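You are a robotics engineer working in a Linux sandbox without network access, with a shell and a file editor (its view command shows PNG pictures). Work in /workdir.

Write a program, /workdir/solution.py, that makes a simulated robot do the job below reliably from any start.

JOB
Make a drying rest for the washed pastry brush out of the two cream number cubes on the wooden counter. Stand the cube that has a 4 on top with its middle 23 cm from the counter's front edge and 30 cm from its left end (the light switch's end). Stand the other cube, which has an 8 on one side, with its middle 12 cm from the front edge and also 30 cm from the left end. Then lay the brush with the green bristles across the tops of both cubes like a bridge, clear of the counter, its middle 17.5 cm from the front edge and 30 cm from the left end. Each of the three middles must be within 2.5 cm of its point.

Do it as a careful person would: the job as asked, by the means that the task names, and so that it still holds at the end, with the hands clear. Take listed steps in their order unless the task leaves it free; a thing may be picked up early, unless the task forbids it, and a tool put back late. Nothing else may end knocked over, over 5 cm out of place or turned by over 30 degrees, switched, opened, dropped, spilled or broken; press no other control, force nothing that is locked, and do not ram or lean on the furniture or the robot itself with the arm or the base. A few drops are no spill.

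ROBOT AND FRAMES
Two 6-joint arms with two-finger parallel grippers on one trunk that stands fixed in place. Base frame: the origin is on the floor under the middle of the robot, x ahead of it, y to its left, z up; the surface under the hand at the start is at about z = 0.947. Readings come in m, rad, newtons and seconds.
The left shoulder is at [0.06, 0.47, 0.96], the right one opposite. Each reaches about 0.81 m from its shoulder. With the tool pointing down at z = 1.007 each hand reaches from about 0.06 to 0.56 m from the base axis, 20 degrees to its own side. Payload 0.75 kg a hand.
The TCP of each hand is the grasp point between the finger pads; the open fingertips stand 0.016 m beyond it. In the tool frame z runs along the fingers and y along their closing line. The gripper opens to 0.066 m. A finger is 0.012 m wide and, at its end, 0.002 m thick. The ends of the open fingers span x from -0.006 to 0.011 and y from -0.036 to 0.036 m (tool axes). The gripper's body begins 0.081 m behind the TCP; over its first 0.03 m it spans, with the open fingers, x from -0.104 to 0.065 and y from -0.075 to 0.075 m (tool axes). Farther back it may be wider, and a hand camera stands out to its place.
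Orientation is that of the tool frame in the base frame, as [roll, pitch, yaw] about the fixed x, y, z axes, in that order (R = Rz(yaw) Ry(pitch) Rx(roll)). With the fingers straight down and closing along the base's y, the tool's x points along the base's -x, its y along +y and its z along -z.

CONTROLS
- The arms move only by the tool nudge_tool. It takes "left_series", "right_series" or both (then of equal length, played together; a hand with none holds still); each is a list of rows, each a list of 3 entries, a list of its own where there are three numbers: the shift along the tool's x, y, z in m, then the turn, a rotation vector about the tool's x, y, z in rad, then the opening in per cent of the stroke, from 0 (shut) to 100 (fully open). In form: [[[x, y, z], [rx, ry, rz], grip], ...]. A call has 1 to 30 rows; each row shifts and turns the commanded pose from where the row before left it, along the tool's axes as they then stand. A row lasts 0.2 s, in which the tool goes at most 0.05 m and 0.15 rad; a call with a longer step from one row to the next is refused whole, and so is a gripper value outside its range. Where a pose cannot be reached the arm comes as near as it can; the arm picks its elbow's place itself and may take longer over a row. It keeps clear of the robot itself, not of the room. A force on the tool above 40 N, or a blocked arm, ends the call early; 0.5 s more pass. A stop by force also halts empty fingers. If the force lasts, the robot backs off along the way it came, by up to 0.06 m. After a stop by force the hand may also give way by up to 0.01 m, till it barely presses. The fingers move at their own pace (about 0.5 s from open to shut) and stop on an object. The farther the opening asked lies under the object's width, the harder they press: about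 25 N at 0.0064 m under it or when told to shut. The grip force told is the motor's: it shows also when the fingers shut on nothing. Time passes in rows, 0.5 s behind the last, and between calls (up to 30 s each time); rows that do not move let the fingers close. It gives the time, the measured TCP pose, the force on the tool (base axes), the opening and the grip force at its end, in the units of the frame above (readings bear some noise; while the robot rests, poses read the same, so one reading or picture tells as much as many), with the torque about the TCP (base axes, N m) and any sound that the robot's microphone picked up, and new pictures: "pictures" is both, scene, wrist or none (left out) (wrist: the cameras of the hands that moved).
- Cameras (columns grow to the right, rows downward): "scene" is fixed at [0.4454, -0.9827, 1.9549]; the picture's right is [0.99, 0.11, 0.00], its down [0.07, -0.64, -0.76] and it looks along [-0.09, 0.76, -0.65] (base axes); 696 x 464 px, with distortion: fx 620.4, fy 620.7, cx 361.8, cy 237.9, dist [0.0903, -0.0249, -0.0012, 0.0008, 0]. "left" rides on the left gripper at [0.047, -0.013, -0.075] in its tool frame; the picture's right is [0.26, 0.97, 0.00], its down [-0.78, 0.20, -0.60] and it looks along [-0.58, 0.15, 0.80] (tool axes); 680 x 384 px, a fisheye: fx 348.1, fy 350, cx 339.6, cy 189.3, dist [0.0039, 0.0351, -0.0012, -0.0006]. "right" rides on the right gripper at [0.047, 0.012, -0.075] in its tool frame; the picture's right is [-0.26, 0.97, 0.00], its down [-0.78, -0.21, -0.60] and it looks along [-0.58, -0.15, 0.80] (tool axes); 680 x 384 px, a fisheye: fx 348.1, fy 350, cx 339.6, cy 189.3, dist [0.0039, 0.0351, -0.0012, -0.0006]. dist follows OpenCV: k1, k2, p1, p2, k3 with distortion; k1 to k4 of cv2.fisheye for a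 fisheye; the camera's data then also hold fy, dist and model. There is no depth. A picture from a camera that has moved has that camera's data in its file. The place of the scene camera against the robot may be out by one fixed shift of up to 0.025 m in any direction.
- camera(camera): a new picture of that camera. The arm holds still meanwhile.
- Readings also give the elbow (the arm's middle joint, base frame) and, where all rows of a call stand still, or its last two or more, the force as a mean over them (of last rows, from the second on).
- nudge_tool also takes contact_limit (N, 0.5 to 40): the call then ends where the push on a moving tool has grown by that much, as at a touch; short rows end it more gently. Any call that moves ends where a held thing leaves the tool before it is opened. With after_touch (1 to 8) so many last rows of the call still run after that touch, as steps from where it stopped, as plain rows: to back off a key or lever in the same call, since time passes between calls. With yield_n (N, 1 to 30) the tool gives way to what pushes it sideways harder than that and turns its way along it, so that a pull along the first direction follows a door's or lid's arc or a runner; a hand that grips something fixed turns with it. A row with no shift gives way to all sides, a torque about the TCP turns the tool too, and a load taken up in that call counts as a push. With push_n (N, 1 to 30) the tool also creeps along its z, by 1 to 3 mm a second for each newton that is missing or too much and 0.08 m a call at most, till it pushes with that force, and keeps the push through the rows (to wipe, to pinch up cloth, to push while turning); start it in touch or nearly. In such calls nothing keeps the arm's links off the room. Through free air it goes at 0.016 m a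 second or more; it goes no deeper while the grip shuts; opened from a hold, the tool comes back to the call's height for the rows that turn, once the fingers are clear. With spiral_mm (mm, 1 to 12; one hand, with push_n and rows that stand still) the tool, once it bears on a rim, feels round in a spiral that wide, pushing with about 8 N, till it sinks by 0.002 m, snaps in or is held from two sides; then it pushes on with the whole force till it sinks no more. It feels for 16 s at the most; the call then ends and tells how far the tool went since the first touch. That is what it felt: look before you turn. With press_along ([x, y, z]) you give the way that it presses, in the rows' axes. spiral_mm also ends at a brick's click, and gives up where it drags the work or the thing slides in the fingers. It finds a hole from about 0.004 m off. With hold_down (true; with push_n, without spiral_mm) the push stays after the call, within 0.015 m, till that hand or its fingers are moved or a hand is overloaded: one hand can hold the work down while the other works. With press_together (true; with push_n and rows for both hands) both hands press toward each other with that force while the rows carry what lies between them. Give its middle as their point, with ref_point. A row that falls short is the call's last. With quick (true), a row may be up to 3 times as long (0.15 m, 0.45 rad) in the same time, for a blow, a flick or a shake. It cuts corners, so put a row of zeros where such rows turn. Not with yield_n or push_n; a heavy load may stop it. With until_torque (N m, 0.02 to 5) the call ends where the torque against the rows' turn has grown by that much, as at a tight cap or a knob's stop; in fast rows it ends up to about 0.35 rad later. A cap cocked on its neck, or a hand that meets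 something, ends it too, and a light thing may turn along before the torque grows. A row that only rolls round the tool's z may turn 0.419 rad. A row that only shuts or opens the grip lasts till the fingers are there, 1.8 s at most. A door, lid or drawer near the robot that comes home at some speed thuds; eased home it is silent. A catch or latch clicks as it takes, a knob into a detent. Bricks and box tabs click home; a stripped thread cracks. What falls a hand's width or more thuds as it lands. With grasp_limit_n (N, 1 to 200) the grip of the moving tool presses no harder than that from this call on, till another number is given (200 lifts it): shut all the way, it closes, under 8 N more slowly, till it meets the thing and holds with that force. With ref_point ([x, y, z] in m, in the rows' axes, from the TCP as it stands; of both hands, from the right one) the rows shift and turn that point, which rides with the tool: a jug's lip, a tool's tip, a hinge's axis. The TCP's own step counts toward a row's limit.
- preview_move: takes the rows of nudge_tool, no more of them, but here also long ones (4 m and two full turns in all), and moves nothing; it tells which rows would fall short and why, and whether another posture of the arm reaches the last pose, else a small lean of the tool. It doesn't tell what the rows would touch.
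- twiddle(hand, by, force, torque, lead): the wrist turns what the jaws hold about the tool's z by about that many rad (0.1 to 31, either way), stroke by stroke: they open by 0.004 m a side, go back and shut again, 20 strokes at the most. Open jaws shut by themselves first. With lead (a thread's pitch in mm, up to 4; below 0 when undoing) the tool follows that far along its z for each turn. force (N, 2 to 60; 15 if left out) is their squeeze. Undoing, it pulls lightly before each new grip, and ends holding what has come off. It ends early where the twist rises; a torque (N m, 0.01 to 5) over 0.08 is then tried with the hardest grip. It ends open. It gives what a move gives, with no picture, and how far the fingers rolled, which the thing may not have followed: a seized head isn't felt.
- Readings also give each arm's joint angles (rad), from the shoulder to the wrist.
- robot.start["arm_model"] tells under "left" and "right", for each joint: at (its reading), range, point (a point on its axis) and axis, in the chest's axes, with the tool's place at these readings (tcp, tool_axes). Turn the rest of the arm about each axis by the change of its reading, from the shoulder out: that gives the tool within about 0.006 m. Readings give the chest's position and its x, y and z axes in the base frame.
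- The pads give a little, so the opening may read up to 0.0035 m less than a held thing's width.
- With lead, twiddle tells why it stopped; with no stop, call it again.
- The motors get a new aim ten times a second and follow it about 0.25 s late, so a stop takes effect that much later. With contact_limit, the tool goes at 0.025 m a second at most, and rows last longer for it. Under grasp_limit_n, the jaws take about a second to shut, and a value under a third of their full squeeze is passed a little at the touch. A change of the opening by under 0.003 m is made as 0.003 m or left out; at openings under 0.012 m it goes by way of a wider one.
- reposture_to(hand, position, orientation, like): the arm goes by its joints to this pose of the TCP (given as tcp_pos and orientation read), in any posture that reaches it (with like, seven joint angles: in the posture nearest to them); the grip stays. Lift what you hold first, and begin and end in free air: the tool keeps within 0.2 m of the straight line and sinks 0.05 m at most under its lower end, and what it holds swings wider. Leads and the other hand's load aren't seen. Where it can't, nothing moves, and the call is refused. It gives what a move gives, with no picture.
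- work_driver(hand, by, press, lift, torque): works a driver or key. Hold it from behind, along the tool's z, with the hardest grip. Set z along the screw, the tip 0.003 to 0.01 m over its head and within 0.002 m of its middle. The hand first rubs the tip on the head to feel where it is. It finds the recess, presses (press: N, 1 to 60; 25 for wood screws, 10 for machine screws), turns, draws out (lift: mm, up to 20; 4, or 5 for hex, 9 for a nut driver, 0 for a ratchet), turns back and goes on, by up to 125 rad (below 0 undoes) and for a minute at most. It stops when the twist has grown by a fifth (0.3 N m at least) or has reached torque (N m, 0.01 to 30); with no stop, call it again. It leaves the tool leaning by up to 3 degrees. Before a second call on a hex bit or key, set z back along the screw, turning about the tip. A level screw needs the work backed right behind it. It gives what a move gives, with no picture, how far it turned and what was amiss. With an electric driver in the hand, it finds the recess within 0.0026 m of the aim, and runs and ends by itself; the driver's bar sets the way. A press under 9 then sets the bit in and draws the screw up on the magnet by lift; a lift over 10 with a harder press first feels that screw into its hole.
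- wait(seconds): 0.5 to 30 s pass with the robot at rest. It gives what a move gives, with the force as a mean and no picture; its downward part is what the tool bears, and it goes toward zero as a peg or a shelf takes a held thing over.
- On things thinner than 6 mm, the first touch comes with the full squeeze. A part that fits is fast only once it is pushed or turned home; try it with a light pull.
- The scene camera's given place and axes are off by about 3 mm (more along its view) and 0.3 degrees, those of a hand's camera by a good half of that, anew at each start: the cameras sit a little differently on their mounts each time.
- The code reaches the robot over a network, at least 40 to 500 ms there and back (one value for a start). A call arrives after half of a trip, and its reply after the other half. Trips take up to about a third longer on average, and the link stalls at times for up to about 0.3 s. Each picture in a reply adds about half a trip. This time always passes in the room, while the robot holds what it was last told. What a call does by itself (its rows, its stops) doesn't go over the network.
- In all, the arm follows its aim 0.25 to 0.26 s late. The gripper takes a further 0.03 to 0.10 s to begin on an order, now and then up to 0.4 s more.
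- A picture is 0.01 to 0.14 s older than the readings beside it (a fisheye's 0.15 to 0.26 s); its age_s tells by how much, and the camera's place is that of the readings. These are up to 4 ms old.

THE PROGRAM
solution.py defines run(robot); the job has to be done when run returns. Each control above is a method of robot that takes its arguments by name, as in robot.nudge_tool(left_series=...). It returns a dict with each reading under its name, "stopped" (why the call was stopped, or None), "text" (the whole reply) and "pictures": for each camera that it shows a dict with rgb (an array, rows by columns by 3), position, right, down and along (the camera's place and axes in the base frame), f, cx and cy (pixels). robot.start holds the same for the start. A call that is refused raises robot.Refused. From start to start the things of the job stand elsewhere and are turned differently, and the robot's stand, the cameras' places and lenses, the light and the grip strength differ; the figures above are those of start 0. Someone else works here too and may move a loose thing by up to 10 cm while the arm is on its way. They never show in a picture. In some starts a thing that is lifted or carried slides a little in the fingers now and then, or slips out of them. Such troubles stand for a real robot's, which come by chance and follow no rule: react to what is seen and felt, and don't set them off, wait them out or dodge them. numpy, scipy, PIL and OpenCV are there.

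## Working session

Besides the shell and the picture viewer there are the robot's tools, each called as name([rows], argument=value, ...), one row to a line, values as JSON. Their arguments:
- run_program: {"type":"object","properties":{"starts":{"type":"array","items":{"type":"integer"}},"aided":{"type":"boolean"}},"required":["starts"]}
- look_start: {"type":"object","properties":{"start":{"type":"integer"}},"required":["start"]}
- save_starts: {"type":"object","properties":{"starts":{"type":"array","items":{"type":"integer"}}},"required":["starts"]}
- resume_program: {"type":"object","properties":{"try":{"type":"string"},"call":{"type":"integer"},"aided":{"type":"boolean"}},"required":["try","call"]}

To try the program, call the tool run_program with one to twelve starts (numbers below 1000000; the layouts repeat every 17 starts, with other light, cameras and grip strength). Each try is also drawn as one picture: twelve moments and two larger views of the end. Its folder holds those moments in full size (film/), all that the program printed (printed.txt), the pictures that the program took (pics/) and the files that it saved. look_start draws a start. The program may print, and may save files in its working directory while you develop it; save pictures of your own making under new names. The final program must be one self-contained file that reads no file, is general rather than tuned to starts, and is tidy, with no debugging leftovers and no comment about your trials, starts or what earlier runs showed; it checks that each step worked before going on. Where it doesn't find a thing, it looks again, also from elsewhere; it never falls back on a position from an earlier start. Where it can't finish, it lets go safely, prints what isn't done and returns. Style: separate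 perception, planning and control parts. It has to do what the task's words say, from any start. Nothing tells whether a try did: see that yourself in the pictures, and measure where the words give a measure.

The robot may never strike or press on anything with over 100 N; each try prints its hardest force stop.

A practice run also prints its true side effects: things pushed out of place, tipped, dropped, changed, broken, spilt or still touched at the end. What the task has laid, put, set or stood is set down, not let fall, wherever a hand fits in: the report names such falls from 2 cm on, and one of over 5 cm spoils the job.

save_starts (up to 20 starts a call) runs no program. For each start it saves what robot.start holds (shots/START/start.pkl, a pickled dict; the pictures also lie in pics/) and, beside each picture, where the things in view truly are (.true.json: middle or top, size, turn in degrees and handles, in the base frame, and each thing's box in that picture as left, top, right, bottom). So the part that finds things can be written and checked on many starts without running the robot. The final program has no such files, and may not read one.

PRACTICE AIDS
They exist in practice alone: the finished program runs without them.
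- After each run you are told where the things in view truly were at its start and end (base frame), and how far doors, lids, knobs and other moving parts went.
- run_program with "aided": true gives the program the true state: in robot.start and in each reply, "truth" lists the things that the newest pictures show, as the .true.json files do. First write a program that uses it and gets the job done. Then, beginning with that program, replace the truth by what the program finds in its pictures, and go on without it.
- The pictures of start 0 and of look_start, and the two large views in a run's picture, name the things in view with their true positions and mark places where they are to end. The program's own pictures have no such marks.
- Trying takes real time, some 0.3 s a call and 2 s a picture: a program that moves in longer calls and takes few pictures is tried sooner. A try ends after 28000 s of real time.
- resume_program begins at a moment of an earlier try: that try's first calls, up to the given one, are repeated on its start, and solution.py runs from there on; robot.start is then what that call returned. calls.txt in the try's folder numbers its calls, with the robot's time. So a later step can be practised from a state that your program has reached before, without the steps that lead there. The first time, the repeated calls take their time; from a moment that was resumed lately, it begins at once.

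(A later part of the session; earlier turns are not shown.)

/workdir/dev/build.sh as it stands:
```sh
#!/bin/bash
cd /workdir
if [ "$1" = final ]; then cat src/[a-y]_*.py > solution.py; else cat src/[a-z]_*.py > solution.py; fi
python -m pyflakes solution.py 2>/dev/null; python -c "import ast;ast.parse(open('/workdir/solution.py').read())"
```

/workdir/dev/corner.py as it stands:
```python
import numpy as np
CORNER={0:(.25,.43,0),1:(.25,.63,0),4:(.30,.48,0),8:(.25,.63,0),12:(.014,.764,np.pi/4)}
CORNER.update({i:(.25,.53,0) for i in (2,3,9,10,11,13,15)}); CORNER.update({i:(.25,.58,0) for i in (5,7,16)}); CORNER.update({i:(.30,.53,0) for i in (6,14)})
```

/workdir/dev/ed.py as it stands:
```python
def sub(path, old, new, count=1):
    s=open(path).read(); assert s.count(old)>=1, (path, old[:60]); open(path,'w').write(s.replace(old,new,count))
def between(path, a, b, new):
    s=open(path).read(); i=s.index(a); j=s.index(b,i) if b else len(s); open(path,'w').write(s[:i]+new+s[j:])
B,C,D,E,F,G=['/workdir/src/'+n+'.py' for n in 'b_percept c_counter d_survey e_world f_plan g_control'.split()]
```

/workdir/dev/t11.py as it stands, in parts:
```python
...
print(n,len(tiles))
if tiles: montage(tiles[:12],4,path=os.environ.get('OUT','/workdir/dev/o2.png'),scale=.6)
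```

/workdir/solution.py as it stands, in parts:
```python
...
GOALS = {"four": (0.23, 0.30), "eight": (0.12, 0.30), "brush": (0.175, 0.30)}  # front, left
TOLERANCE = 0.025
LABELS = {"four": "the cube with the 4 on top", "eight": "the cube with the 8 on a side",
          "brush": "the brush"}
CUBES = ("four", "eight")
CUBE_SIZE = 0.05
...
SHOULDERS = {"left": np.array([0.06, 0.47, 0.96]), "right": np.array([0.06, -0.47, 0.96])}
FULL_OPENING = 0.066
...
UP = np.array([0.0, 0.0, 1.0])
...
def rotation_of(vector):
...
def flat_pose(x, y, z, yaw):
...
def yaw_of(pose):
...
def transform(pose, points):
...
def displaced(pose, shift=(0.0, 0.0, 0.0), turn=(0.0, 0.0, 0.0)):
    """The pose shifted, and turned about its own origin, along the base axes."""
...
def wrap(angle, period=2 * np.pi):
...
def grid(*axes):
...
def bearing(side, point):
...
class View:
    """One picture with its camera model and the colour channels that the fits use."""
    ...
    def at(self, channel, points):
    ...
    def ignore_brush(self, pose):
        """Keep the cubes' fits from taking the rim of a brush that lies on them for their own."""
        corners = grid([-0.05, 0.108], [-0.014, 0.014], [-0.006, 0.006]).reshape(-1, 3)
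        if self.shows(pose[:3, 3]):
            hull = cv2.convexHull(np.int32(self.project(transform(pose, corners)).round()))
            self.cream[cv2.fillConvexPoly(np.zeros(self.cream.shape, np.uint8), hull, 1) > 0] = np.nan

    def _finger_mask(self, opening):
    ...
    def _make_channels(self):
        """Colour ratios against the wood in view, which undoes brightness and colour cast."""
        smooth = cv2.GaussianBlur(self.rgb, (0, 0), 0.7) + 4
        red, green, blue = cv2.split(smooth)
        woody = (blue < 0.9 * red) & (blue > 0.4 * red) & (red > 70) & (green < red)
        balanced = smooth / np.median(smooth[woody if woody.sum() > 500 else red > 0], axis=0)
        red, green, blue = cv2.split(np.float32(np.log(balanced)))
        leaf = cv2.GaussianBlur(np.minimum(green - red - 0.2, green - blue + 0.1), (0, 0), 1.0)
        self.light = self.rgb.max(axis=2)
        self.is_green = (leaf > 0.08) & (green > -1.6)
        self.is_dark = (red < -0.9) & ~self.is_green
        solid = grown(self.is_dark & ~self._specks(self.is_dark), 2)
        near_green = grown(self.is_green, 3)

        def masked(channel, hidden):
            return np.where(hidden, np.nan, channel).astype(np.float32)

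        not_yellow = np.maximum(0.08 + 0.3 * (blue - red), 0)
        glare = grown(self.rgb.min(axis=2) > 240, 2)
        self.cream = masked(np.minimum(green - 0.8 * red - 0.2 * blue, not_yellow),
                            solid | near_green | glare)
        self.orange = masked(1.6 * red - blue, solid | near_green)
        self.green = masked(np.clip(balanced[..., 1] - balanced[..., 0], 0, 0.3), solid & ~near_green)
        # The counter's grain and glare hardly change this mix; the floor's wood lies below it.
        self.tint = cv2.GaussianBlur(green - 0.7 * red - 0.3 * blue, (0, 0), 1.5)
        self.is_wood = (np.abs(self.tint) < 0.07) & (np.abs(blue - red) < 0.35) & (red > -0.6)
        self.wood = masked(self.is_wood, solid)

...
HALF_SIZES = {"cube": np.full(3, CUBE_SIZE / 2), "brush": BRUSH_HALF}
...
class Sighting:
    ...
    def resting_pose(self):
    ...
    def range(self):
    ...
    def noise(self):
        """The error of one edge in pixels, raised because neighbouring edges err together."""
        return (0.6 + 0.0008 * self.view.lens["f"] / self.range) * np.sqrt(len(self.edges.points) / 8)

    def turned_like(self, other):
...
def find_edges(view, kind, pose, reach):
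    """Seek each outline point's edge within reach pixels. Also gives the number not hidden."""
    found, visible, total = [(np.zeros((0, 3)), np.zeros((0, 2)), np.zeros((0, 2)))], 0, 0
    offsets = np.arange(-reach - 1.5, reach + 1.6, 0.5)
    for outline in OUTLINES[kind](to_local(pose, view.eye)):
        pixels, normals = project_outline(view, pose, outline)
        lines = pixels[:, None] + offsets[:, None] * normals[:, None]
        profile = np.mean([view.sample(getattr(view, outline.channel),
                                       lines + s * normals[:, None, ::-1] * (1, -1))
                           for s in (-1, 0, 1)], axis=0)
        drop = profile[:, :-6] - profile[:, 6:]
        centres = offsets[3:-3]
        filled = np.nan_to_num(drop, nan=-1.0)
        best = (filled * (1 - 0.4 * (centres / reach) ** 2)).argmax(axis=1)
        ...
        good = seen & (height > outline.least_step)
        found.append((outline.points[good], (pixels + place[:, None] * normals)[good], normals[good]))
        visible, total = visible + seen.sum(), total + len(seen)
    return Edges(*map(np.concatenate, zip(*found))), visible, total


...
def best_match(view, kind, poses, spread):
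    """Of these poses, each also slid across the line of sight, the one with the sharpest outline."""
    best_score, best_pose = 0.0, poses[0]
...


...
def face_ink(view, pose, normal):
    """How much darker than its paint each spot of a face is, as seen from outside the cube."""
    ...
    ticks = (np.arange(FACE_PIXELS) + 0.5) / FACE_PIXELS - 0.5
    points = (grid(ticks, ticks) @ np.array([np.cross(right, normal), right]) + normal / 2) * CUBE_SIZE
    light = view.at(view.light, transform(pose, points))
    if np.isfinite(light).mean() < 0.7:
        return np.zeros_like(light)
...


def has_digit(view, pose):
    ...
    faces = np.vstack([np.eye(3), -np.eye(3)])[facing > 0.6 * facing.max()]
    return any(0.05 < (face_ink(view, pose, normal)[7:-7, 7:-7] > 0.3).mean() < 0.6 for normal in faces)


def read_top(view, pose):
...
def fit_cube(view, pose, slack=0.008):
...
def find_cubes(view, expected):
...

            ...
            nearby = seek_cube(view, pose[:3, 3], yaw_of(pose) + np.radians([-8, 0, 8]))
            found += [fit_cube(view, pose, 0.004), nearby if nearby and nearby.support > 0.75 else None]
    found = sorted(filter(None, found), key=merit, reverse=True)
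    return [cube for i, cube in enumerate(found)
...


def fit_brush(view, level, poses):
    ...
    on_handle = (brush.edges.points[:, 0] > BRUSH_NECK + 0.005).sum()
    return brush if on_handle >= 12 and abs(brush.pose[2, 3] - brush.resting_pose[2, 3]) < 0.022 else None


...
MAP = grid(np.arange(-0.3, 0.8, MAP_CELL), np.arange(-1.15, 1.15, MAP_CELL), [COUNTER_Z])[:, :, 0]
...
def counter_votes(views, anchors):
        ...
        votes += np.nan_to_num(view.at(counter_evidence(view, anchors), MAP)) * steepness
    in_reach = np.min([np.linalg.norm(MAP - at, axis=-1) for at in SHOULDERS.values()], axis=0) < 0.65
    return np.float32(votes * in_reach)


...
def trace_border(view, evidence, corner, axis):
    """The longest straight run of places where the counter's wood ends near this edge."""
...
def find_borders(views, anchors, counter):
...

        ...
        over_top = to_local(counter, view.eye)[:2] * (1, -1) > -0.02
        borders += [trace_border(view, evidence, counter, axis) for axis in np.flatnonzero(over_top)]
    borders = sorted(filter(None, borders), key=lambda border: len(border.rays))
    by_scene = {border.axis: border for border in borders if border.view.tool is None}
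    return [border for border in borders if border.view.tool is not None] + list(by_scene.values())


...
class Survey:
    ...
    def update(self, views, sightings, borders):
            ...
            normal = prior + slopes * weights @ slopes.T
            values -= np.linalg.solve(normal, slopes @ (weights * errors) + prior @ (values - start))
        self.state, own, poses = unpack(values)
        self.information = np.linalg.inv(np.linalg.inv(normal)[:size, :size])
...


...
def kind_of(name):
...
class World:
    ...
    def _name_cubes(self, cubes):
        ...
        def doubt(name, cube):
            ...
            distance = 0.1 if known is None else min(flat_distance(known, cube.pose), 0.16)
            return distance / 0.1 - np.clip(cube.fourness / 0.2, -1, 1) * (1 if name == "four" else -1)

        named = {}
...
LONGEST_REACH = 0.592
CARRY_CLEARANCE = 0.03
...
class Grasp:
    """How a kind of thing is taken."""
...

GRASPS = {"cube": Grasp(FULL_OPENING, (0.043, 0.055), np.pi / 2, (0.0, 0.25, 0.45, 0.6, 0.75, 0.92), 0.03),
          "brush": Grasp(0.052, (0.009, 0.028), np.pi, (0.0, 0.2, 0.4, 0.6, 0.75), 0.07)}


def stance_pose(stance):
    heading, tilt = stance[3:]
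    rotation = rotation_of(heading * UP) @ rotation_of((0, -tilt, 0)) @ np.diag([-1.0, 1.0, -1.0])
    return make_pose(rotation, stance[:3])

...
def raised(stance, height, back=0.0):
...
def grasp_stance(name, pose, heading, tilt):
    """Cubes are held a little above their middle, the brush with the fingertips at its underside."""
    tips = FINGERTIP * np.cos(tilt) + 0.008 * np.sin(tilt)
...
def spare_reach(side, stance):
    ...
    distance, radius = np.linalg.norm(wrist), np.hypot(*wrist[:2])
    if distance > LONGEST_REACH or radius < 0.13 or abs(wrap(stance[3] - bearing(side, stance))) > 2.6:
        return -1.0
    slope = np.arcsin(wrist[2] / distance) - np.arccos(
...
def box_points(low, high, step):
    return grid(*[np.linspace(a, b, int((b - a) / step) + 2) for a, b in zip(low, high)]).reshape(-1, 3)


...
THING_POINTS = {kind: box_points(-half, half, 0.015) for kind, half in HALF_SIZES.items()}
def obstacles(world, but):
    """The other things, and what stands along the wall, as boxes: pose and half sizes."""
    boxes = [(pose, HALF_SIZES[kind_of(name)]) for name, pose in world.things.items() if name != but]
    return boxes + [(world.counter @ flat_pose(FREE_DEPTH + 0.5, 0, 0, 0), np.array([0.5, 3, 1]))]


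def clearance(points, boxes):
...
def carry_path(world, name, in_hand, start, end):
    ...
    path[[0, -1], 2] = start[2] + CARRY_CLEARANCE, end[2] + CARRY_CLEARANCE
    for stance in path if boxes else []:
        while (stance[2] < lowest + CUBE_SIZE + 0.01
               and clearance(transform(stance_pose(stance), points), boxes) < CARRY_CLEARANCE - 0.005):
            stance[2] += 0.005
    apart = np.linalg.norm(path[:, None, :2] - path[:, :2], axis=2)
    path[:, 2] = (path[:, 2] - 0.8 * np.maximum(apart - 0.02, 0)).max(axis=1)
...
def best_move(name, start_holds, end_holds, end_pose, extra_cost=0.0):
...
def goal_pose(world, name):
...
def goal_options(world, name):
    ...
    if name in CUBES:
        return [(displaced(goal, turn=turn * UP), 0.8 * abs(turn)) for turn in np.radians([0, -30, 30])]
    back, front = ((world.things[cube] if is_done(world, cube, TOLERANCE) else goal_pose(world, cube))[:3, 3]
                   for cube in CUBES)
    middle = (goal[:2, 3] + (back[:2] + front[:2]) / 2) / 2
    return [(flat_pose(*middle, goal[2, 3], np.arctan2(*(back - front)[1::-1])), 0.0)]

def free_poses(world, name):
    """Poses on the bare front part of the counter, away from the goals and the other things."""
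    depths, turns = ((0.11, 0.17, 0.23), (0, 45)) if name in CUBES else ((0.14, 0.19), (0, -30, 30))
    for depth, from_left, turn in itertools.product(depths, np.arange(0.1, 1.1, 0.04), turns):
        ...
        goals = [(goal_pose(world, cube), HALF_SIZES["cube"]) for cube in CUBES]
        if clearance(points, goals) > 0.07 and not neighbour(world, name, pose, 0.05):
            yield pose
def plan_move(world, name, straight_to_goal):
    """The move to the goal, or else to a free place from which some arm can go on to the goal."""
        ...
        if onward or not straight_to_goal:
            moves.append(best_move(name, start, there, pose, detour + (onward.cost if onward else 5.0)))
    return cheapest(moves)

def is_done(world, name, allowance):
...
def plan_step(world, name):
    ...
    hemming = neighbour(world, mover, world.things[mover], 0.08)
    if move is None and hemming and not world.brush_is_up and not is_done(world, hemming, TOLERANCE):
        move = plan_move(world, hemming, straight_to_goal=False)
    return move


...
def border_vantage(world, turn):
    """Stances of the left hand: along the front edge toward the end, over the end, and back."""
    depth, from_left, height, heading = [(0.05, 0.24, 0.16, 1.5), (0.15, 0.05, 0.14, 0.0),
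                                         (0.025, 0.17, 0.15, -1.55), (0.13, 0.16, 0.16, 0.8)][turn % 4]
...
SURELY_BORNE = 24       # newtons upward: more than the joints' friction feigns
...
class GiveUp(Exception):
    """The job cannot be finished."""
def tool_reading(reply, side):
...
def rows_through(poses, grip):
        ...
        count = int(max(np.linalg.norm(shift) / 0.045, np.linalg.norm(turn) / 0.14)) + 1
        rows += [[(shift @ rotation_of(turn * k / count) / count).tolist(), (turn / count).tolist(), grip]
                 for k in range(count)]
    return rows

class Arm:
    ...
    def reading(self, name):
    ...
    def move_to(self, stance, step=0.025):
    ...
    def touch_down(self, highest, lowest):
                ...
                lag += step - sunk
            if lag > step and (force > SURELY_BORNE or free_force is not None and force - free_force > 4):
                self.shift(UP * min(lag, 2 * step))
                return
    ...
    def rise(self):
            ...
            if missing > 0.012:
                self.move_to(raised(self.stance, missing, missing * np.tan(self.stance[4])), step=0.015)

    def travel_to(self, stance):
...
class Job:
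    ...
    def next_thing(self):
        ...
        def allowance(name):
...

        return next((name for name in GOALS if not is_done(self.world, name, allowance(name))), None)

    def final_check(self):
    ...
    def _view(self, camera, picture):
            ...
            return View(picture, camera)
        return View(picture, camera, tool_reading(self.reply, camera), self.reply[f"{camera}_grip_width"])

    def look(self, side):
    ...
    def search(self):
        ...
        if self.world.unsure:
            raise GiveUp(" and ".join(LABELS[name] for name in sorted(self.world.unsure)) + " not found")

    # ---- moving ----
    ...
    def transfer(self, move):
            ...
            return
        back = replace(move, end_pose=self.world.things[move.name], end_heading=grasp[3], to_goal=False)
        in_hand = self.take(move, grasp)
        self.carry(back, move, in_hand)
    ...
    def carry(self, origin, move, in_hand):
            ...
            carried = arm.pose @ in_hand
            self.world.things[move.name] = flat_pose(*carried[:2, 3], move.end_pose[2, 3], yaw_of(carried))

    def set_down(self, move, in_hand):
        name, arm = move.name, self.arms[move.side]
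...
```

```bash
cd /workdir && cat > /tmp/e.py <<'E'
import sys; sys.path.insert(0,'/workdir/dev')
from ed import *
sub(B,'''            self.cream[cv2.fillConvexPoly(np.zeros(self.cream.shape, np.uint8), hull, 1) > 0] = np.nan
''','''            covered = cv2.fillConvexPoly(np.zeros(self.cream.shape, np.uint8), hull, 1)
            self.cream[covered > 0] = np.nan
''')
sub(B,'''        self.green = masked(np.clip(balanced[..., 1] - balanced[..., 0], 0, 0.3), solid & ~near_green)
''','''        self.green = masked(np.clip(balanced[..., 1] - balanced[..., 0], 0, 0.3),
                            solid & ~near_green)
''')
sub(B,'''        return (0.6 + 0.0008 * self.view.lens["f"] / self.range) * np.sqrt(len(self.edges.points) / 8)
''','''        alone = 0.6 + 0.0008 * self.view.lens["f"] / self.range
        return alone * np.sqrt(len(self.edges.points) / 8)
''')
sub(B,'''        found.append((outline.points[good], (pixels + place[:, None] * normals)[good], normals[good]))
''','''        on_edge = pixels + place[:, None] * normals
        found.append((outline.points[good], on_edge[good], normals[good]))
''')
sub(B,'"""Of these poses, each also slid across the line of sight, the one with the sharpest outline."""','"""Of these poses, each also slid across the line of sight, that with the sharpest outline."""')
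sub(B,'''    points = (grid(ticks, ticks) @ np.array([np.cross(right, normal), right]) + normal / 2) * CUBE_SIZE
    light = view.at(view.light, transform(pose, points))
''','''    spots = grid(ticks, ticks) @ np.array([np.cross(right, normal), right]) + normal / 2
    light = view.at(view.light, transform(pose, spots * CUBE_SIZE))
''')
sub(B,'''    return any(0.05 < (face_ink(view, pose, normal)[7:-7, 7:-7] > 0.3).mean() < 0.6 for normal in faces)
''','''    return any(0.05 < (face_ink(view, pose, normal)[7:-7, 7:-7] > 0.3).mean() < 0.6
               for normal in faces)
''')
sub(B,'''            found += [fit_cube(view, pose, 0.004), nearby if nearby and nearby.support > 0.75 else None]
''','''            found.append(fit_cube(view, pose, 0.004))
            found.append(nearby if nearby and nearby.support > 0.75 else None)
''')
sub(B,'''    return brush if on_handle >= 12 and abs(brush.pose[2, 3] - brush.resting_pose[2, 3]) < 0.022 else None
''','''    off_level = abs(brush.pose[2, 3] - brush.resting_pose[2, 3])
    return brush if on_handle >= 12 and off_level < 0.022 else None
''')
sub(C,'''    in_reach = np.min([np.linalg.norm(MAP - at, axis=-1) for at in SHOULDERS.values()], axis=0) < 0.65
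    return np.float32(votes * in_reach)
''','''    reach = np.min([np.linalg.norm(MAP - at, axis=-1) for at in SHOULDERS.values()], axis=0)
    return np.float32(votes * (reach < 0.65))
''')
sub(C,'''        borders += [trace_border(view, evidence, counter, axis) for axis in np.flatnonzero(over_top)]
''','''        borders += [trace_border(view, evidence, counter, axis)
                    for axis in np.flatnonzero(over_top)]
''')
sub(D,'''            values -= np.linalg.solve(normal, slopes @ (weights * errors) + prior @ (values - start))
''','''            gradient = slopes @ (weights * errors) + prior @ (values - start)
            values -= np.linalg.solve(normal, gradient)
''')
sub(E,'''            return distance / 0.1 - np.clip(cube.fourness / 0.2, -1, 1) * (1 if name == "four" else -1)
''','''            fourness = np.clip(cube.fourness / 0.2, -1, 1)
            return distance / 0.1 + (-fourness if name == "four" else fourness)
''')
between(F,'GRASPS = {','\n\ndef stance_pose','''GRASPS = {
    "cube": Grasp(FULL_OPENING, (0.043, 0.055), np.pi / 2, (0, 0.25, 0.45, 0.6, 0.75, 0.92), 0.03),
    "brush": Grasp(0.052, (0.009, 0.028), np.pi, (0, 0.2, 0.4, 0.6, 0.75), 0.07),
}
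''')
sub(F,'"""Cubes are held a little above their middle, the brush with the fingertips at its underside."""','"""A cube is held just above its middle, the brush with the fingertips at its underside."""')
sub(F,'''    if distance > LONGEST_REACH or radius < 0.13 or abs(wrap(stance[3] - bearing(side, stance))) > 2.6:
''','''    roll = abs(wrap(stance[3] - bearing(side, stance)))
    if distance > LONGEST_REACH or radius < 0.13 or roll > 2.6:
''')
sub(F,'''    return grid(*[np.linspace(a, b, int((b - a) / step) + 2) for a, b in zip(low, high)]).reshape(-1, 3)
''','''    axes = [np.linspace(a, b, int((b - a) / step) + 2) for a, b in zip(low, high)]
    return grid(*axes).reshape(-1, 3)
''')
sub(F,'''    boxes = [(pose, HALF_SIZES[kind_of(name)]) for name, pose in world.things.items() if name != but]
''','''    boxes = [(pose, HALF_SIZES[kind_of(name)])
             for name, pose in world.things.items() if name != but]
''')
sub(F,'''    for stance in path if boxes else []:
        while (stance[2] < lowest + CUBE_SIZE + 0.01
               and clearance(transform(stance_pose(stance), points), boxes) < CARRY_CLEARANCE - 0.005):
            stance[2] += 0.005
''','''    ceiling, room = lowest + CUBE_SIZE + 0.01, CARRY_CLEARANCE - 0.005
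    for stance in path if boxes else []:
        while (stance[2] < ceiling
               and clearance(transform(stance_pose(stance), points), boxes) < room):
            stance[2] += 0.005
''')
between(F,'        return [(displaced(goal, turn=turn','    middle = (goal','''        return [(displaced(goal, turn=turn * UP), 0.8 * abs(turn))
                for turn in np.radians([0, -30, 30])]
    back, front = (world.things[cube][:3, 3] if is_done(world, cube, TOLERANCE)
                   else goal_pose(world, cube)[:3, 3] for cube in CUBES)
''')
between(F,'    depths, turns = ((0.11','        if clearance(points, goals)','''    kind = kind_of(name)
    depths, turns = ((0.11, 0.17, 0.23), (0, 45)) if name in CUBES else ((0.14, 0.19), (0, -30, 30))
    goals = [(goal_pose(world, cube), HALF_SIZES["cube"]) for cube in CUBES]
    for depth, from_left, turn in itertools.product(depths, np.arange(0.1, 1.1, 0.04), turns):
        pose = world.counter @ flat_pose(depth, -from_left, HALF_SIZES[kind][2], np.radians(turn))
        points = transform(pose, THING_POINTS[kind])
''')
sub(F,'''            moves.append(best_move(name, start, there, pose, detour + (onward.cost if onward else 5.0)))
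''','''            remaining = onward.cost if onward else 5.0
            moves.append(best_move(name, start, there, pose, detour + remaining))
''')
sub(F,'''    if move is None and hemming and not world.brush_is_up and not is_done(world, hemming, TOLERANCE):
        move = plan_move(world, hemming, straight_to_goal=False)
    return move
''','''    if move or not hemming or world.brush_is_up or is_done(world, hemming, TOLERANCE):
        return move
    return plan_move(world, hemming, straight_to_goal=False)
''')
between(F,'    depth, from_left, height, heading = [(0.05',None,'''    vantages = [(0.05, 0.24, 0.16, 1.5), (0.15, 0.05, 0.14, 0.0),
                (0.025, 0.17, 0.15, -1.55), (0.13, 0.16, 0.16, 0.8)]
    depth, from_left, height, heading = vantages[turn % len(vantages)]
    place = transform(world.counter, (depth, -from_left, height))
    return np.r_[place, yaw_of(world.counter) + heading, 0]


def search_vantages(world):
    """Sides and stances to look from, the nearest to where a missing thing was last seen first."""
    def vantage(side, heading):
        place = SHOULDERS[side] + (0.34 * np.cos(heading), 0.34 * np.sin(heading), 0.17)
        return side, np.r_[place, heading, 0.0]

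    vantages = [vantage("left", heading) for heading in (-0.9, -0.4, 0.2, 0.8, -1.25)]
    vantages += [vantage("right", heading) for heading in (1.0, 0.5)]
    last_seen = [world.things[name][:2, 3] for name in sorted(world.unsure) if name in world.things]
    if last_seen:
        vantages.sort(key=lambda v: np.linalg.norm(raised(v[1], 0, -0.15)[:2] - last_seen[0]))
    return vantages


''')
sub(G,'''        rows += [[(shift @ rotation_of(turn * k / count) / count).tolist(), (turn / count).tolist(), grip]
                 for k in range(count)]
''','''        shift, turn = shift / count, turn / count
        rows += [[(shift @ rotation_of(turn * k)).tolist(), turn.tolist(), grip]
                 for k in range(count)]
''')
sub(G,'''            if lag > step and (force > SURELY_BORNE or free_force is not None and force - free_force > 4):
''','''            has_grown = free_force is not None and force - free_force > 4
            if lag > step and (has_grown or force > SURELY_BORNE):
''')
sub(G,'''                self.move_to(raised(self.stance, missing, missing * np.tan(self.stance[4])), step=0.015)
''','''                back = missing * np.tan(self.stance[4])
                self.move_to(raised(self.stance, missing, back), step=0.015)
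''')
sub(G,'''        return next((name for name in GOALS if not is_done(self.world, name, allowance(name))), None)
''','''        left_over = [name for name in GOALS if not is_done(self.world, name, allowance(name))]
        return left_over[0] if left_over else None
''')
sub(G,'''        return View(picture, camera, tool_reading(self.reply, camera), self.reply[f"{camera}_grip_width"])
''','''        opening = self.arms[camera].reading("grip_width")
        return View(picture, camera, tool_reading(self.reply, camera), opening)
''')
sub(G,'''            raise GiveUp(" and ".join(LABELS[name] for name in sorted(self.world.unsure)) + " not found")
''','''            missing = " and ".join(LABELS[name] for name in sorted(self.world.unsure))
            raise GiveUp(f"{missing} not found")
''')
sub(G,'''        back = replace(move, end_pose=self.world.things[move.name], end_heading=grasp[3], to_goal=False)
''','''        origin = self.world.things[move.name]
        back = replace(move, end_pose=origin, end_heading=grasp[3], to_goal=False)
''')
sub(G,'''            self.world.things[move.name] = flat_pose(*carried[:2, 3], move.end_pose[2, 3], yaw_of(carried))
''','''            self.world.things[move.name] = flat_pose(*carried[:2, 3], move.end_pose[2, 3],
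                                                     yaw_of(carried))
''')
E
python /tmp/e.py && dev/build.sh final && awk 'length>100{print FILENAME":"FNR": "$0}' src/[a-y]*.py
cat > dev/lint.py <<'E'
import ast,builtins,collections,symtable
src=open('/workdir/solution.py').read(); t=ast.parse(src)
loads=collections.Counter(n.id for n in ast.walk(t) if isinstance(n,ast.Name) and isinstance(n.ctx,ast.Load))
attrs=collections.Counter(n.attr for n in ast.walk(t) if isinstance(n,ast.Attribute) and isinstance(n.ctx,ast.Load))
top=symtable.symtable(src,'s','exec'); G={s.get_name() for s in top.get_symbols() if s.is_assigned() or s.is_imported() or s.is_namespace()}
print('unused globals',[g for g in G if not loads[g]])
def walk(tb):
    for s in tb.get_symbols():
        n=s.get_name()
        if s.is_global() and n not in G and not hasattr(builtins,n): print('UNDEFINED',n,tb.get_name())
    for c in tb.get_children(): walk(c)
walk(top)
for c in [n for n in ast.walk(t) if isinstance(n,ast.ClassDef)]:
    for f in c.body:
        if isinstance(f,ast.FunctionDef) and not f.name.startswith('__') and not attrs[f.name]: print('unused method',c.name,f.name)
print('attr never read',{n.attr for n in ast.walk(t) if isinstance(n,ast.Attribute) and isinstance(n.ctx,ast.Store) and not attrs[n.attr]})
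for f in [n for n in ast.walk(t) if isinstance(n,ast.FunctionDef)]:
    l={n.id for n in ast.walk(f) if isinstance(n,ast.Name) and isinstance(n.ctx,ast.Load)}
    u=({n.id for n in ast.walk(f) if isinstance(n,ast.Name) and isinstance(n.ctx,ast.Store)}|{a.arg for a in f.args.args})-l-{'_','self'}
    if u: print('unused local',f.name,u)
E
python dev/lint.py; cat dev/t5.py | head -40
```

```text
unused globals ['run']
attr never read {'orange', 'green'}
from lib import *
from corner import CORNER
import time
for i in range(17):
    s,t=load(i); W=S.World(); x,y,a=CORNER[i]; W.survey.counter=S.flat_pose(x,y,.947,a)
    for n,k in (('four','left date cube'),('eight','right date cube'),('brush','pastry brush')):
        W.things[n]=S.flat_pose(*t[k]['centre'],np.radians(t[k]['yaw']+180))
    o='';t0=time.time()
    for _ in range(8):
        n=next((n for n in S.GOALS if not S.is_done(W,n,.012)),None)
        if n is None: break
        m=S.plan_step(W,n)
        if m is None: o+=' FAIL '+n; break
        l=S.to_local(W.counter,m.end_pose[:3,3])
        o+=' | %s %s t%.0f h%.0f>%.0f c%.1f%s'%(m.name[0],m.side[0],*np.degrees([m.tilt,m.heading,m.end_heading]),m.cost,'' if m.to_goal else ' ->(%.2f,%.2f)'%(l[0],-l[1]))
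        W.things[m.name]=m.end_pose
    print(i,o,'%.1fs'%(time.time()-t0),[round(float(S.spare_reach('left',S.border_vantage(W,k))),2) for k in range(4)])
print([round(float(S.spare_reach(s,v)),2) for s,v in S.search_vantages(W)],S.spare_reach('left',S.park_stance('left')))
```

```bash
cd /workdir && (cd dev && timeout 500 python t5.py | cut -c1-200); dev/build.sh final; grep -c "development only" solution.py; wc -l solution.py
```

```text
0  | f l t26 h-39>-0 c0.5 | e r t43 h51>60 c2.8 | b r t34 h-0>0 c4.3 ->(0.14,0.42) | b l t34 h0>0 c1.3 0.3s [0.09, 0.11, 0.14, 0.08]
1  | f l t0 h-13>0 c0.1 | e l t34 h-88>0 c0.9 | b l t0 h0>-0 c0.5 0.1s [0.16, 0.11, 0.19, 0.12]
2  | f l t14 h10>0 c0.3 | e r t34 h10>45 c3.6 ->(0.11,0.58) | e l t34 h-45>0 c0.7 | b l t23 h-0>-0 c1.0 0.7s [0.13, 0.12, 0.18, 0.11]
3  | f l t14 h-4>0 c0.3 | e r t34 h59>45 c3.3 ->(0.11,0.58) | e l t34 h-45>0 c0.7 | b l t23 h-0>-0 c0.8 0.7s [0.13, 0.12, 0.18, 0.11]
4  | b l t34 h-0>0 c3.0 ->(0.14,0.18) | f l t34 h-54>0 c0.9 | e l t53 h-25>0 c3.6 | b l t11 h0>0 c0.6 0.9s [0.08, 0.08, 0.13, 0.06]
5  | f l t14 h19>-0 c0.3 | e l t34 h-84>0 c1.3 | b l t11 h0>0 c0.5 0.1s [0.15, 0.12, 0.19, 0.12]
6  | f l t26 h-21>-0 c0.4 | e r t26 h77>45 c3.5 ->(0.11,0.58) | e l t34 h-45>0 c0.9 | b l t23 h-0>0 c0.8 0.7s [0.11, 0.08, 0.15, 0.07]
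7  | f l t14 h-45>-0 c0.4 | e r t26 h53>45 c2.8 ->(0.11,0.58) | e l t26 h-45>0 c0.5 | b l t11 h-0>0 c0.5 0.8s [0.15, 0.12, 0.19, 0.12]
8  | f l t14 h-0>0 c0.2 | e r t26 h14>45 c3.0 ->(0.11,0.62) | e l t26 h-45>0 c0.4 | b l t23 h-0>-0 c0.7 0.7s [0.16, 0.11, 0.19, 0.12]
9  | f l t14 h-58>0 c0.5 | e l t43 h-6>0 c3.4 | b l t11 h0>-0 c0.7 0.7s [0.13, 0.12, 0.18, 0.11]
10  | f l t14 h-7>0 c0.3 | e l t43 h-21>0 c2.8 | b l t11 h-0>-0 c0.7 0.1s [0.13, 0.12, 0.18, 0.11]
11  | f l t14 h-3>0 c0.3 | e r t26 h8>45 c3.0 ->(0.11,0.54) | e l t26 h-45>0 c0.5 | b l t11 h-0>-0 c0.8 0.8s [0.13, 0.12, 0.18, 0.11]
12  | f l t0 h50>45 c0.1 | e l t14 h-21>45 c0.4 | b l t0 h45>45 c0.4 0.1s [0.18, 0.09, 0.19, 0.12]
13  | f l t14 h7>0 c0.3 | e l t34 h-32>0 c0.9 | b l t11 h-0>-0 c0.8 0.1s [0.13, 0.12, 0.18, 0.11]
14  | b l t11 h-0>30 c2.8 ->(0.14,0.10) | f l t14 h-26>-0 c0.4 | e l t43 h-48>0 c2.1 | b l t11 h30>0 c0.5 0.2s [0.11, 0.08, 0.15, 0.07]
15  | f l t14 h-36>0 c0.3 | e r t26 h66>45 c2.9 ->(0.11,0.54) | e l t26 h-45>0 c0.5 | b l t11 h-0>-0 c0.7 0.7s [0.13, 0.12, 0.18, 0.11]
16  | f l t0 h9>-0 c0.2 | e l t26 h-70>0 c0.6 | b l t0 h-0>0 c0.6 0.1s [0.15, 0.12, 0.19, 0.12]
[0.09, 0.09, 0.09, 0.09, 0.09, 0.09, 0.09] 0.1340698743257876
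0
1610 solution.py
```

run_program(starts=[100,101,102,103,104,105,106,107,108,109,110,111], aided=false)

```text
start 100: the program ran to its end; ended at 280 s after 184 calls; force stops 0; side effects: none; picture: runs/014_start100/film.png
truly, at the start (base frame, m): left date cube middle [0.454, 0.35, 0.972], turned -126.0 degrees; right date cube middle [0.412, -0.164, 0.972], turned -24.0 degrees; pastry brush middle [0.395, 0.095, 0.953], turned 180.0 degrees
truly, at the end (base frame, m): left date cube middle [0.482, 0.227, 0.972], turned -90.0 degrees; right date cube middle [0.372, 0.234, 0.972], turned 0.0 degrees; pastry brush middle [0.422, 0.231, 1.003], turned 176.0 degrees
truly, parts that move: kitty tin lid turns from 0 (shut) to 80 (open) degrees: -0 at the start, -0 to -0 on the way, -0 at the end

start 101: the program ran to its end; ended at 140 s after 97 calls; force stops 0; side effects: none; picture: runs/014_start101/film.png
truly, at the start (base frame, m): left date cube middle [0.484, 0.411, 0.972], turned -171.0 degrees; fridge counter top [0.52, -0.25, 0.947], turned -180.0 degrees; right date cube middle [0.441, 0.044, 0.972], turned 110.0 degrees; pastry brush middle [0.388, 0.178, 0.953], turned 180.0 degrees
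truly, at the end (base frame, m): left date cube middle [0.472, 0.283, 0.972], turned 179.0 degrees; fridge counter top [0.52, -0.25, 0.947], turned -180.0 degrees; right date cube middle [0.358, 0.29, 0.972], turned 179.0 degrees; pastry brush middle [0.376, 0.231, 0.953], turned -179.0 degrees
truly, parts that move: kitty tin lid turns from 0 (shut) to 80 (open) degrees: -0 at the start, -0 to -0 on the way, -0 at the end
Stopping: no arm can bring the brush to its place.
Not done: the brush is not known to be in its place.

start 102: the program ran to its end; ended at 288 s after 216 calls; force stops 0; side effects: none; picture: runs/014_start102/film.png
truly, at the start (base frame, m): left date cube middle [0.499, 0.268, 0.972], turned -129.0 degrees; fridge counter top [0.52, -0.4, 0.947], turned -180.0 degrees; right date cube middle [0.483, -0.214, 0.972], turned 141.0 degrees; pastry brush middle [0.417, -0.102, 0.953], turned 180.0 degrees
truly, at the end (base frame, m): left date cube middle [0.481, 0.132, 0.972], turned -89.0 degrees; fridge counter top [0.52, -0.4, 0.947], turned -180.0 degrees; right date cube middle [0.371, 0.137, 0.972], turned 151.0 degrees; pastry brush middle [0.422, 0.14, 1.003], turned 177.0 degrees
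truly, parts that move: kitty tin lid turns from 0 (shut) to 80 (open) degrees: -0 at the start, -0 to -0 on the way, -0 at the end; left freezer door turns from 0 (shut) to 102 (open) degrees: 0 at the start, 0 to 0 on the way, 0 at the end
Looking again: the brush left the fingers.

start 103: the program ran to its end; ended at 249 s after 208 calls; force stops 0; side effects: none; picture: runs/014_start103/film.png
truly, at the start (base frame, m): left date cube middle [0.442, 0.489, 0.972], turned 167.0 degrees; fridge counter top [0.52, -0.2, 0.947], turned -180.0 degrees; right date cube middle [0.423, -0.011, 0.972], turned 2.0 degrees; pastry brush middle [0.36, 0.187, 0.953], turned 180.0 degrees
truly, at the end (base frame, m): left date cube middle [0.479, 0.329, 0.972], turned -179.0 degrees; fridge counter top [0.52, -0.2, 0.947], turned -180.0 degrees; right date cube middle [0.366, 0.33, 0.972], turned 89.0 degrees; pastry brush middle [0.421, 0.333, 1.002], turned 179.0 degrees
truly, parts that move: kitty tin lid turns from 0 (shut) to 80 (open) degrees: -0 at the start, -0 to -0 on the way, -0 at the end
Looking again: the brush left the fingers.
Looking again: the brush left the fingers.

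start 104: the program ran to its end; ended at 299 s after 222 calls; force stops 0; side effects: none; picture: runs/014_start104/film.png
truly, at the start (base frame, m): left date cube middle [0.514, 0.382, 0.972], turned -170.0 degrees; fridge counter top [0.52, -0.3, 0.947], turned -180.0 degrees; right date cube middle [0.495, -0.045, 0.972], turned -170.0 degrees; pastry brush middle [0.46, 0.068, 0.953], turned 180.0 degrees
truly, at the end (base frame, m): left date cube middle [0.484, 0.229, 0.972], turned 180.0 degrees; fridge counter top [0.52, -0.3, 0.947], turned -180.0 degrees; right date cube middle [0.373, 0.231, 0.972], turned -91.0 degrees; pastry brush middle [0.424, 0.232, 1.003], turned 178.0 degrees
truly, parts that move: kitty tin lid turns from 0 (shut) to 80 (open) degrees: -0 at the start, -0 to -0 on the way, -0 at the end
Looking again: the brush left the fingers.

start 105: the program ran to its end; ended at 279 s after 193 calls; force stops 0; side effects: pastry brush was dropped, not set down; pastry brush was let fall 7 cm into its place; picture: runs/014_start105/film.png
truly, at the start (base frame, m): left date cube middle [0.541, 0.373, 0.972], turned -94.0 degrees; right date cube middle [0.496, -0.06, 0.972], turned 59.0 degrees; pastry brush middle [0.422, 0.066, 0.953], turned 180.0 degrees
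truly, at the end (base frame, m): left date cube middle [0.479, 0.225, 0.972], turned -92.0 degrees; fridge counter top [0.52, -0.3, 0.947], turned -180.0 degrees; right date cube middle [0.366, 0.231, 0.972], turned 87.0 degrees; pastry brush middle [0.446, 0.175, 0.952], turned 178.0 degrees
truly, parts that move: left freezer door turns from 0 (shut) to 102 (open) degrees: 0 at the start, 0 to 0 on the way, 0 at the end; kitty tin lid turns from 0 (shut) to 80 (open) degrees: -0 at the start, -0 to -0 on the way, -0 at the end
Looking again: the brush left the fingers.
Looking again: the brush left the fingers.
Stopping: no arm can bring the brush to its place.
Not done: the brush is not known to be in its place.

start 106: the program ran to its end; ended at 223 s after 198 calls; force stops 0; side effects: none; picture: runs/014_start106/film.png
truly, at the start (base frame, m): left date cube middle [0.627, 0.328, 0.972], turned -144.0 degrees; fridge counter top [0.57, -0.35, 0.947], turned -180.0 degrees; right date cube middle [0.575, 0.009, 0.972], turned -115.0 degrees; pastry brush middle [0.519, 0.117, 0.953], turned 180.0 degrees
truly, at the end (base frame, m): left date cube middle [0.524, 0.17, 0.972], turned -93.0 degrees; fridge counter top [0.57, -0.35, 0.947], turned -180.0 degrees; right date cube middle [0.417, 0.167, 0.972], turned -94.0 degrees; pastry brush middle [0.472, 0.176, 1.003], turned -176.0 degrees
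truly, parts that move: left freezer door turns from 0 (shut) to 102 (open) degrees: 0 at the start, 0 to 0 on the way, 0 at the end; kitty tin lid turns from 0 (shut) to 80 (open) degrees: -0 at the start, -0 to -0 on the way, -0 at the end

start 107: the program ran to its end; ended at 162 s after 143 calls; force stops 0; side effects: none; picture: runs/014_start107/film.png
truly, at the start (base frame, m): left date cube middle [0.501, 0.401, 0.972], turned 19.0 degrees; right date cube middle [0.485, 0.026, 0.972], turned -84.0 degrees; pastry brush middle [0.4, 0.13, 0.953], turned 180.0 degrees
truly, at the end (base frame, m): left date cube middle [0.478, 0.275, 0.972], turned -1.0 degrees; right date cube middle [0.365, 0.282, 0.972], turned -1.0 degrees; pastry brush middle [0.417, 0.286, 1.003], turned 178.0 degrees
truly, parts that move: kitty tin lid turns from 0 (shut) to 80 (open) degrees: -0 at the start, -0 to -0 on the way, -0 at the end

start 108: the program ran to its end; ended at 221 s after 198 calls; force stops 0; side effects: none; picture: runs/014_start108/film.png
truly, at the start (base frame, m): left date cube middle [0.593, 0.34, 0.972], turned 159.0 degrees; right date cube middle [0.526, -0.142, 0.972], turned -13.0 degrees; pastry brush middle [0.457, 0.085, 0.953], turned 180.0 degrees
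truly, at the end (base frame, m): left date cube middle [0.533, 0.24, 0.972], turned -176.0 degrees; right date cube middle [0.423, 0.242, 0.972], turned 2.0 degrees; pastry brush middle [0.476, 0.239, 1.003], turned 178.0 degrees
truly, parts that move: kitty tin lid turns from 0 (shut) to 80 (open) degrees: -0 at the start, -0 to -0 on the way, -0 at the end

start 109: the program ran to its end; ended at 205 s after 158 calls; force stops 0; side effects: pastry brush was dropped, not set down; pastry brush was let fall 7 cm into its place; picture: runs/014_start109/film.png
truly, at the start (base frame, m): left date cube middle [0.517, 0.433, 0.972], turned 45.0 degrees; fridge counter top [0.52, -0.25, 0.947], turned -180.0 degrees; right date cube middle [0.461, -0.076, 0.972], turned 53.0 degrees; pastry brush middle [0.367, 0.158, 0.953], turned 180.0 degrees
truly, at the end (base frame, m): left date cube middle [0.485, 0.278, 0.972], turned 90.0 degrees; fridge counter top [0.52, -0.25, 0.947], turned -180.0 degrees; right date cube middle [0.368, 0.281, 0.972], turned 90.0 degrees; pastry brush middle [0.402, 0.209, 0.953], turned -180.0 degrees
truly, parts that move: kitty tin lid turns from 0 (shut) to 80 (open) degrees: -0 at the start, -0 to -0 on the way, -0 at the end
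Looking again: the brush left the fingers.
Stopping: no arm can bring the brush to its place.
Not done: the brush is not known to be in its place.

start 110: the program ran to its end; ended at 230 s after 189 calls; force stops 0; side effects: none; picture: runs/014_start110/film.png
truly, at the start (base frame, m): left date cube middle [0.53, 0.437, 0.972], turned -180.0 degrees; right date cube middle [0.496, -0.092, 0.972], turned 104.0 degrees; pastry brush middle [0.48, 0.118, 0.953], turned 180.0 degrees
truly, at the end (base frame, m): left date cube middle [0.482, 0.326, 0.972], turned 178.0 degrees; right date cube middle [0.367, 0.333, 0.972], turned 178.0 degrees; pastry brush middle [0.421, 0.335, 1.003], turned 177.0 degrees
truly, parts that move: kitty tin lid turns from 0 (shut) to 80 (open) degrees: -0 at the start, -0 to -0 on the way, -0 at the end

start 111: the program ran to its end; ended at 154 s after 132 calls; force stops 0; side effects: none; picture: runs/014_start111/film.png
truly, at the start (base frame, m): left date cube middle [0.524, 0.353, 0.972], turned -148.0 degrees; fridge counter top [0.52, -0.3, 0.947], turned -180.0 degrees; right date cube middle [0.49, -0.006, 0.972], turned -6.0 degrees; pastry brush middle [0.444, 0.108, 0.953], turned 180.0 degrees
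truly, at the end (base frame, m): left date cube middle [0.485, 0.236, 0.972], turned -90.0 degrees; fridge counter top [0.52, -0.3, 0.947], turned -180.0 degrees; right date cube middle [0.374, 0.238, 0.972], turned 0.0 degrees; pastry brush middle [0.424, 0.237, 1.003], turned 179.0 degrees
truly, parts that move: left freezer door turns from 0 (shut) to 102 (open) degrees: 0 at the start, 0 to 0 on the way, 0 at the end; kitty tin lid turns from 0 (shut) to 80 (open) degrees: -0 at the start, -0 to -0 on the way, -0 at the end
```

View /workdir/runs/014_start101/film.png

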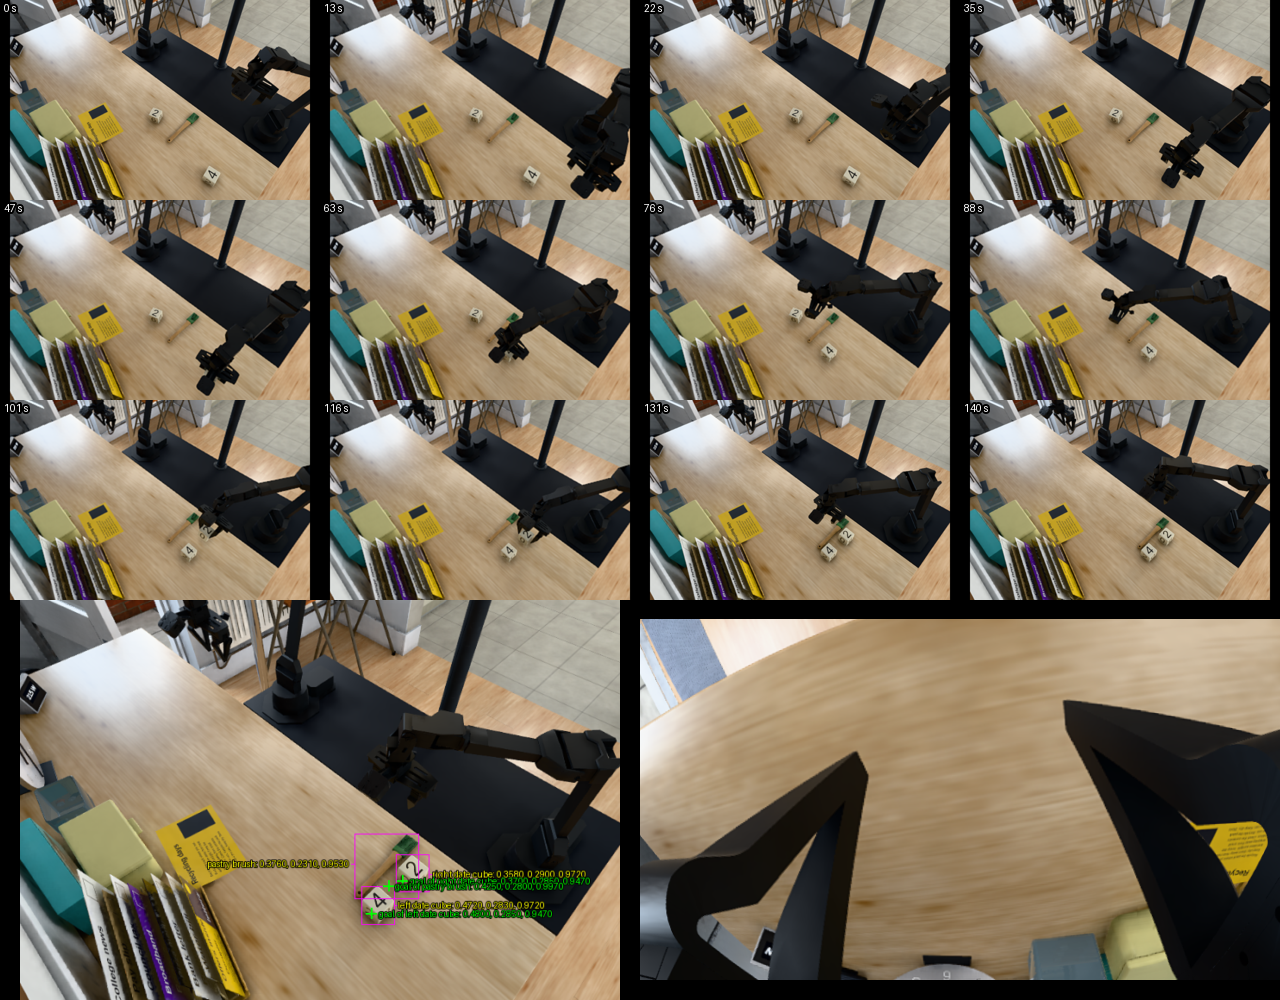

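```bash
cd /workdir && ls runs/014_start105 runs/014_start105/pics | head -60; tail -50 runs/014_start105/calls.txt | cut -c1-200
```

```text
runs/014_start105:
calls.txt
film
film.png
pics
printed.txt
solution.py

runs/014_start105/pics:
000_left.json
000_left.png
000_right.json
000_right.png
000_scene.json
000_scene.png
004_scene.json
004_scene.png
005_left.json
005_left.png
009_scene.json
009_scene.png
010_left.json
010_left.png
014_scene.json
014_scene.png
015_left.json
015_left.png
019_scene.json
019_scene.png
020_left.json
020_left.png
023_scene.json
023_scene.png
024_left.json
024_left.png
028_scene.json
028_scene.png
029_left.json
029_left.png
039_scene.json
039_scene.png
040_left.json
040_left.png
057_scene.json
057_scene.png
058_left.json
058_left.png
065_scene.json
065_scene.png
066_right.json
066_right.png
069_scene.json
069_scene.png
070_right.json
070_right.png
074_scene.json
074_scene.png
075_right.json
075_right.png
085_scene.json
144 213.7 s nudge_tool
145 214.8 s nudge_tool
146 215.9 s nudge_tool
147 216.9 s nudge_tool
148 217.9 s nudge_tool
149 219.0 s nudge_tool
150 220.3 s wait
151 220.6 s camera
152 221.2 s camera
153 223.8 s nudge_tool
154 225.2 s nudge_tool
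155 226.7 s nudge_tool
156 229.3 s nudge_tool
157 230.8 s nudge_tool
158 231.8 s nudge_tool
159 234.7 s nudge_tool
160 236.0 s wait
161 236.3 s camera
162 236.8 s camera
163 239.5 s nudge_tool
164 240.8 s wait
165 241.2 s camera
166 241.7 s camera
167 244.9 s nudge_tool
168 246.3 s wait
169 246.6 s camera
170 247.1 s camera
171 250.9 s nudge_tool
172 252.0 s nudge_tool
173 253.0 s nudge_tool
174 254.0 s nudge_tool
175 255.1 s nudge_tool
176 256.1 s nudge_tool
177 257.1 s nudge_tool
178 258.2 s nudge_tool
179 259.2 s nudge_tool
180 260.6 s wait
181 260.9 s camera
182 261.4 s camera
183 263.7 s nudge_tool
184 265.4 s nudge_tool
185 266.9 s nudge_tool
186 268.1 s nudge_tool
187 270.6 s nudge_tool
188 272.5 s nudge_tool
189 273.5 s nudge_tool
190 276.2 s nudge_tool
191 277.5 s wait
192 277.8 s camera
193 278.4 s camera
```

```bash
cd /workdir && dev/build.sh && cp -r src src_v3
```

```text
(no output)
```

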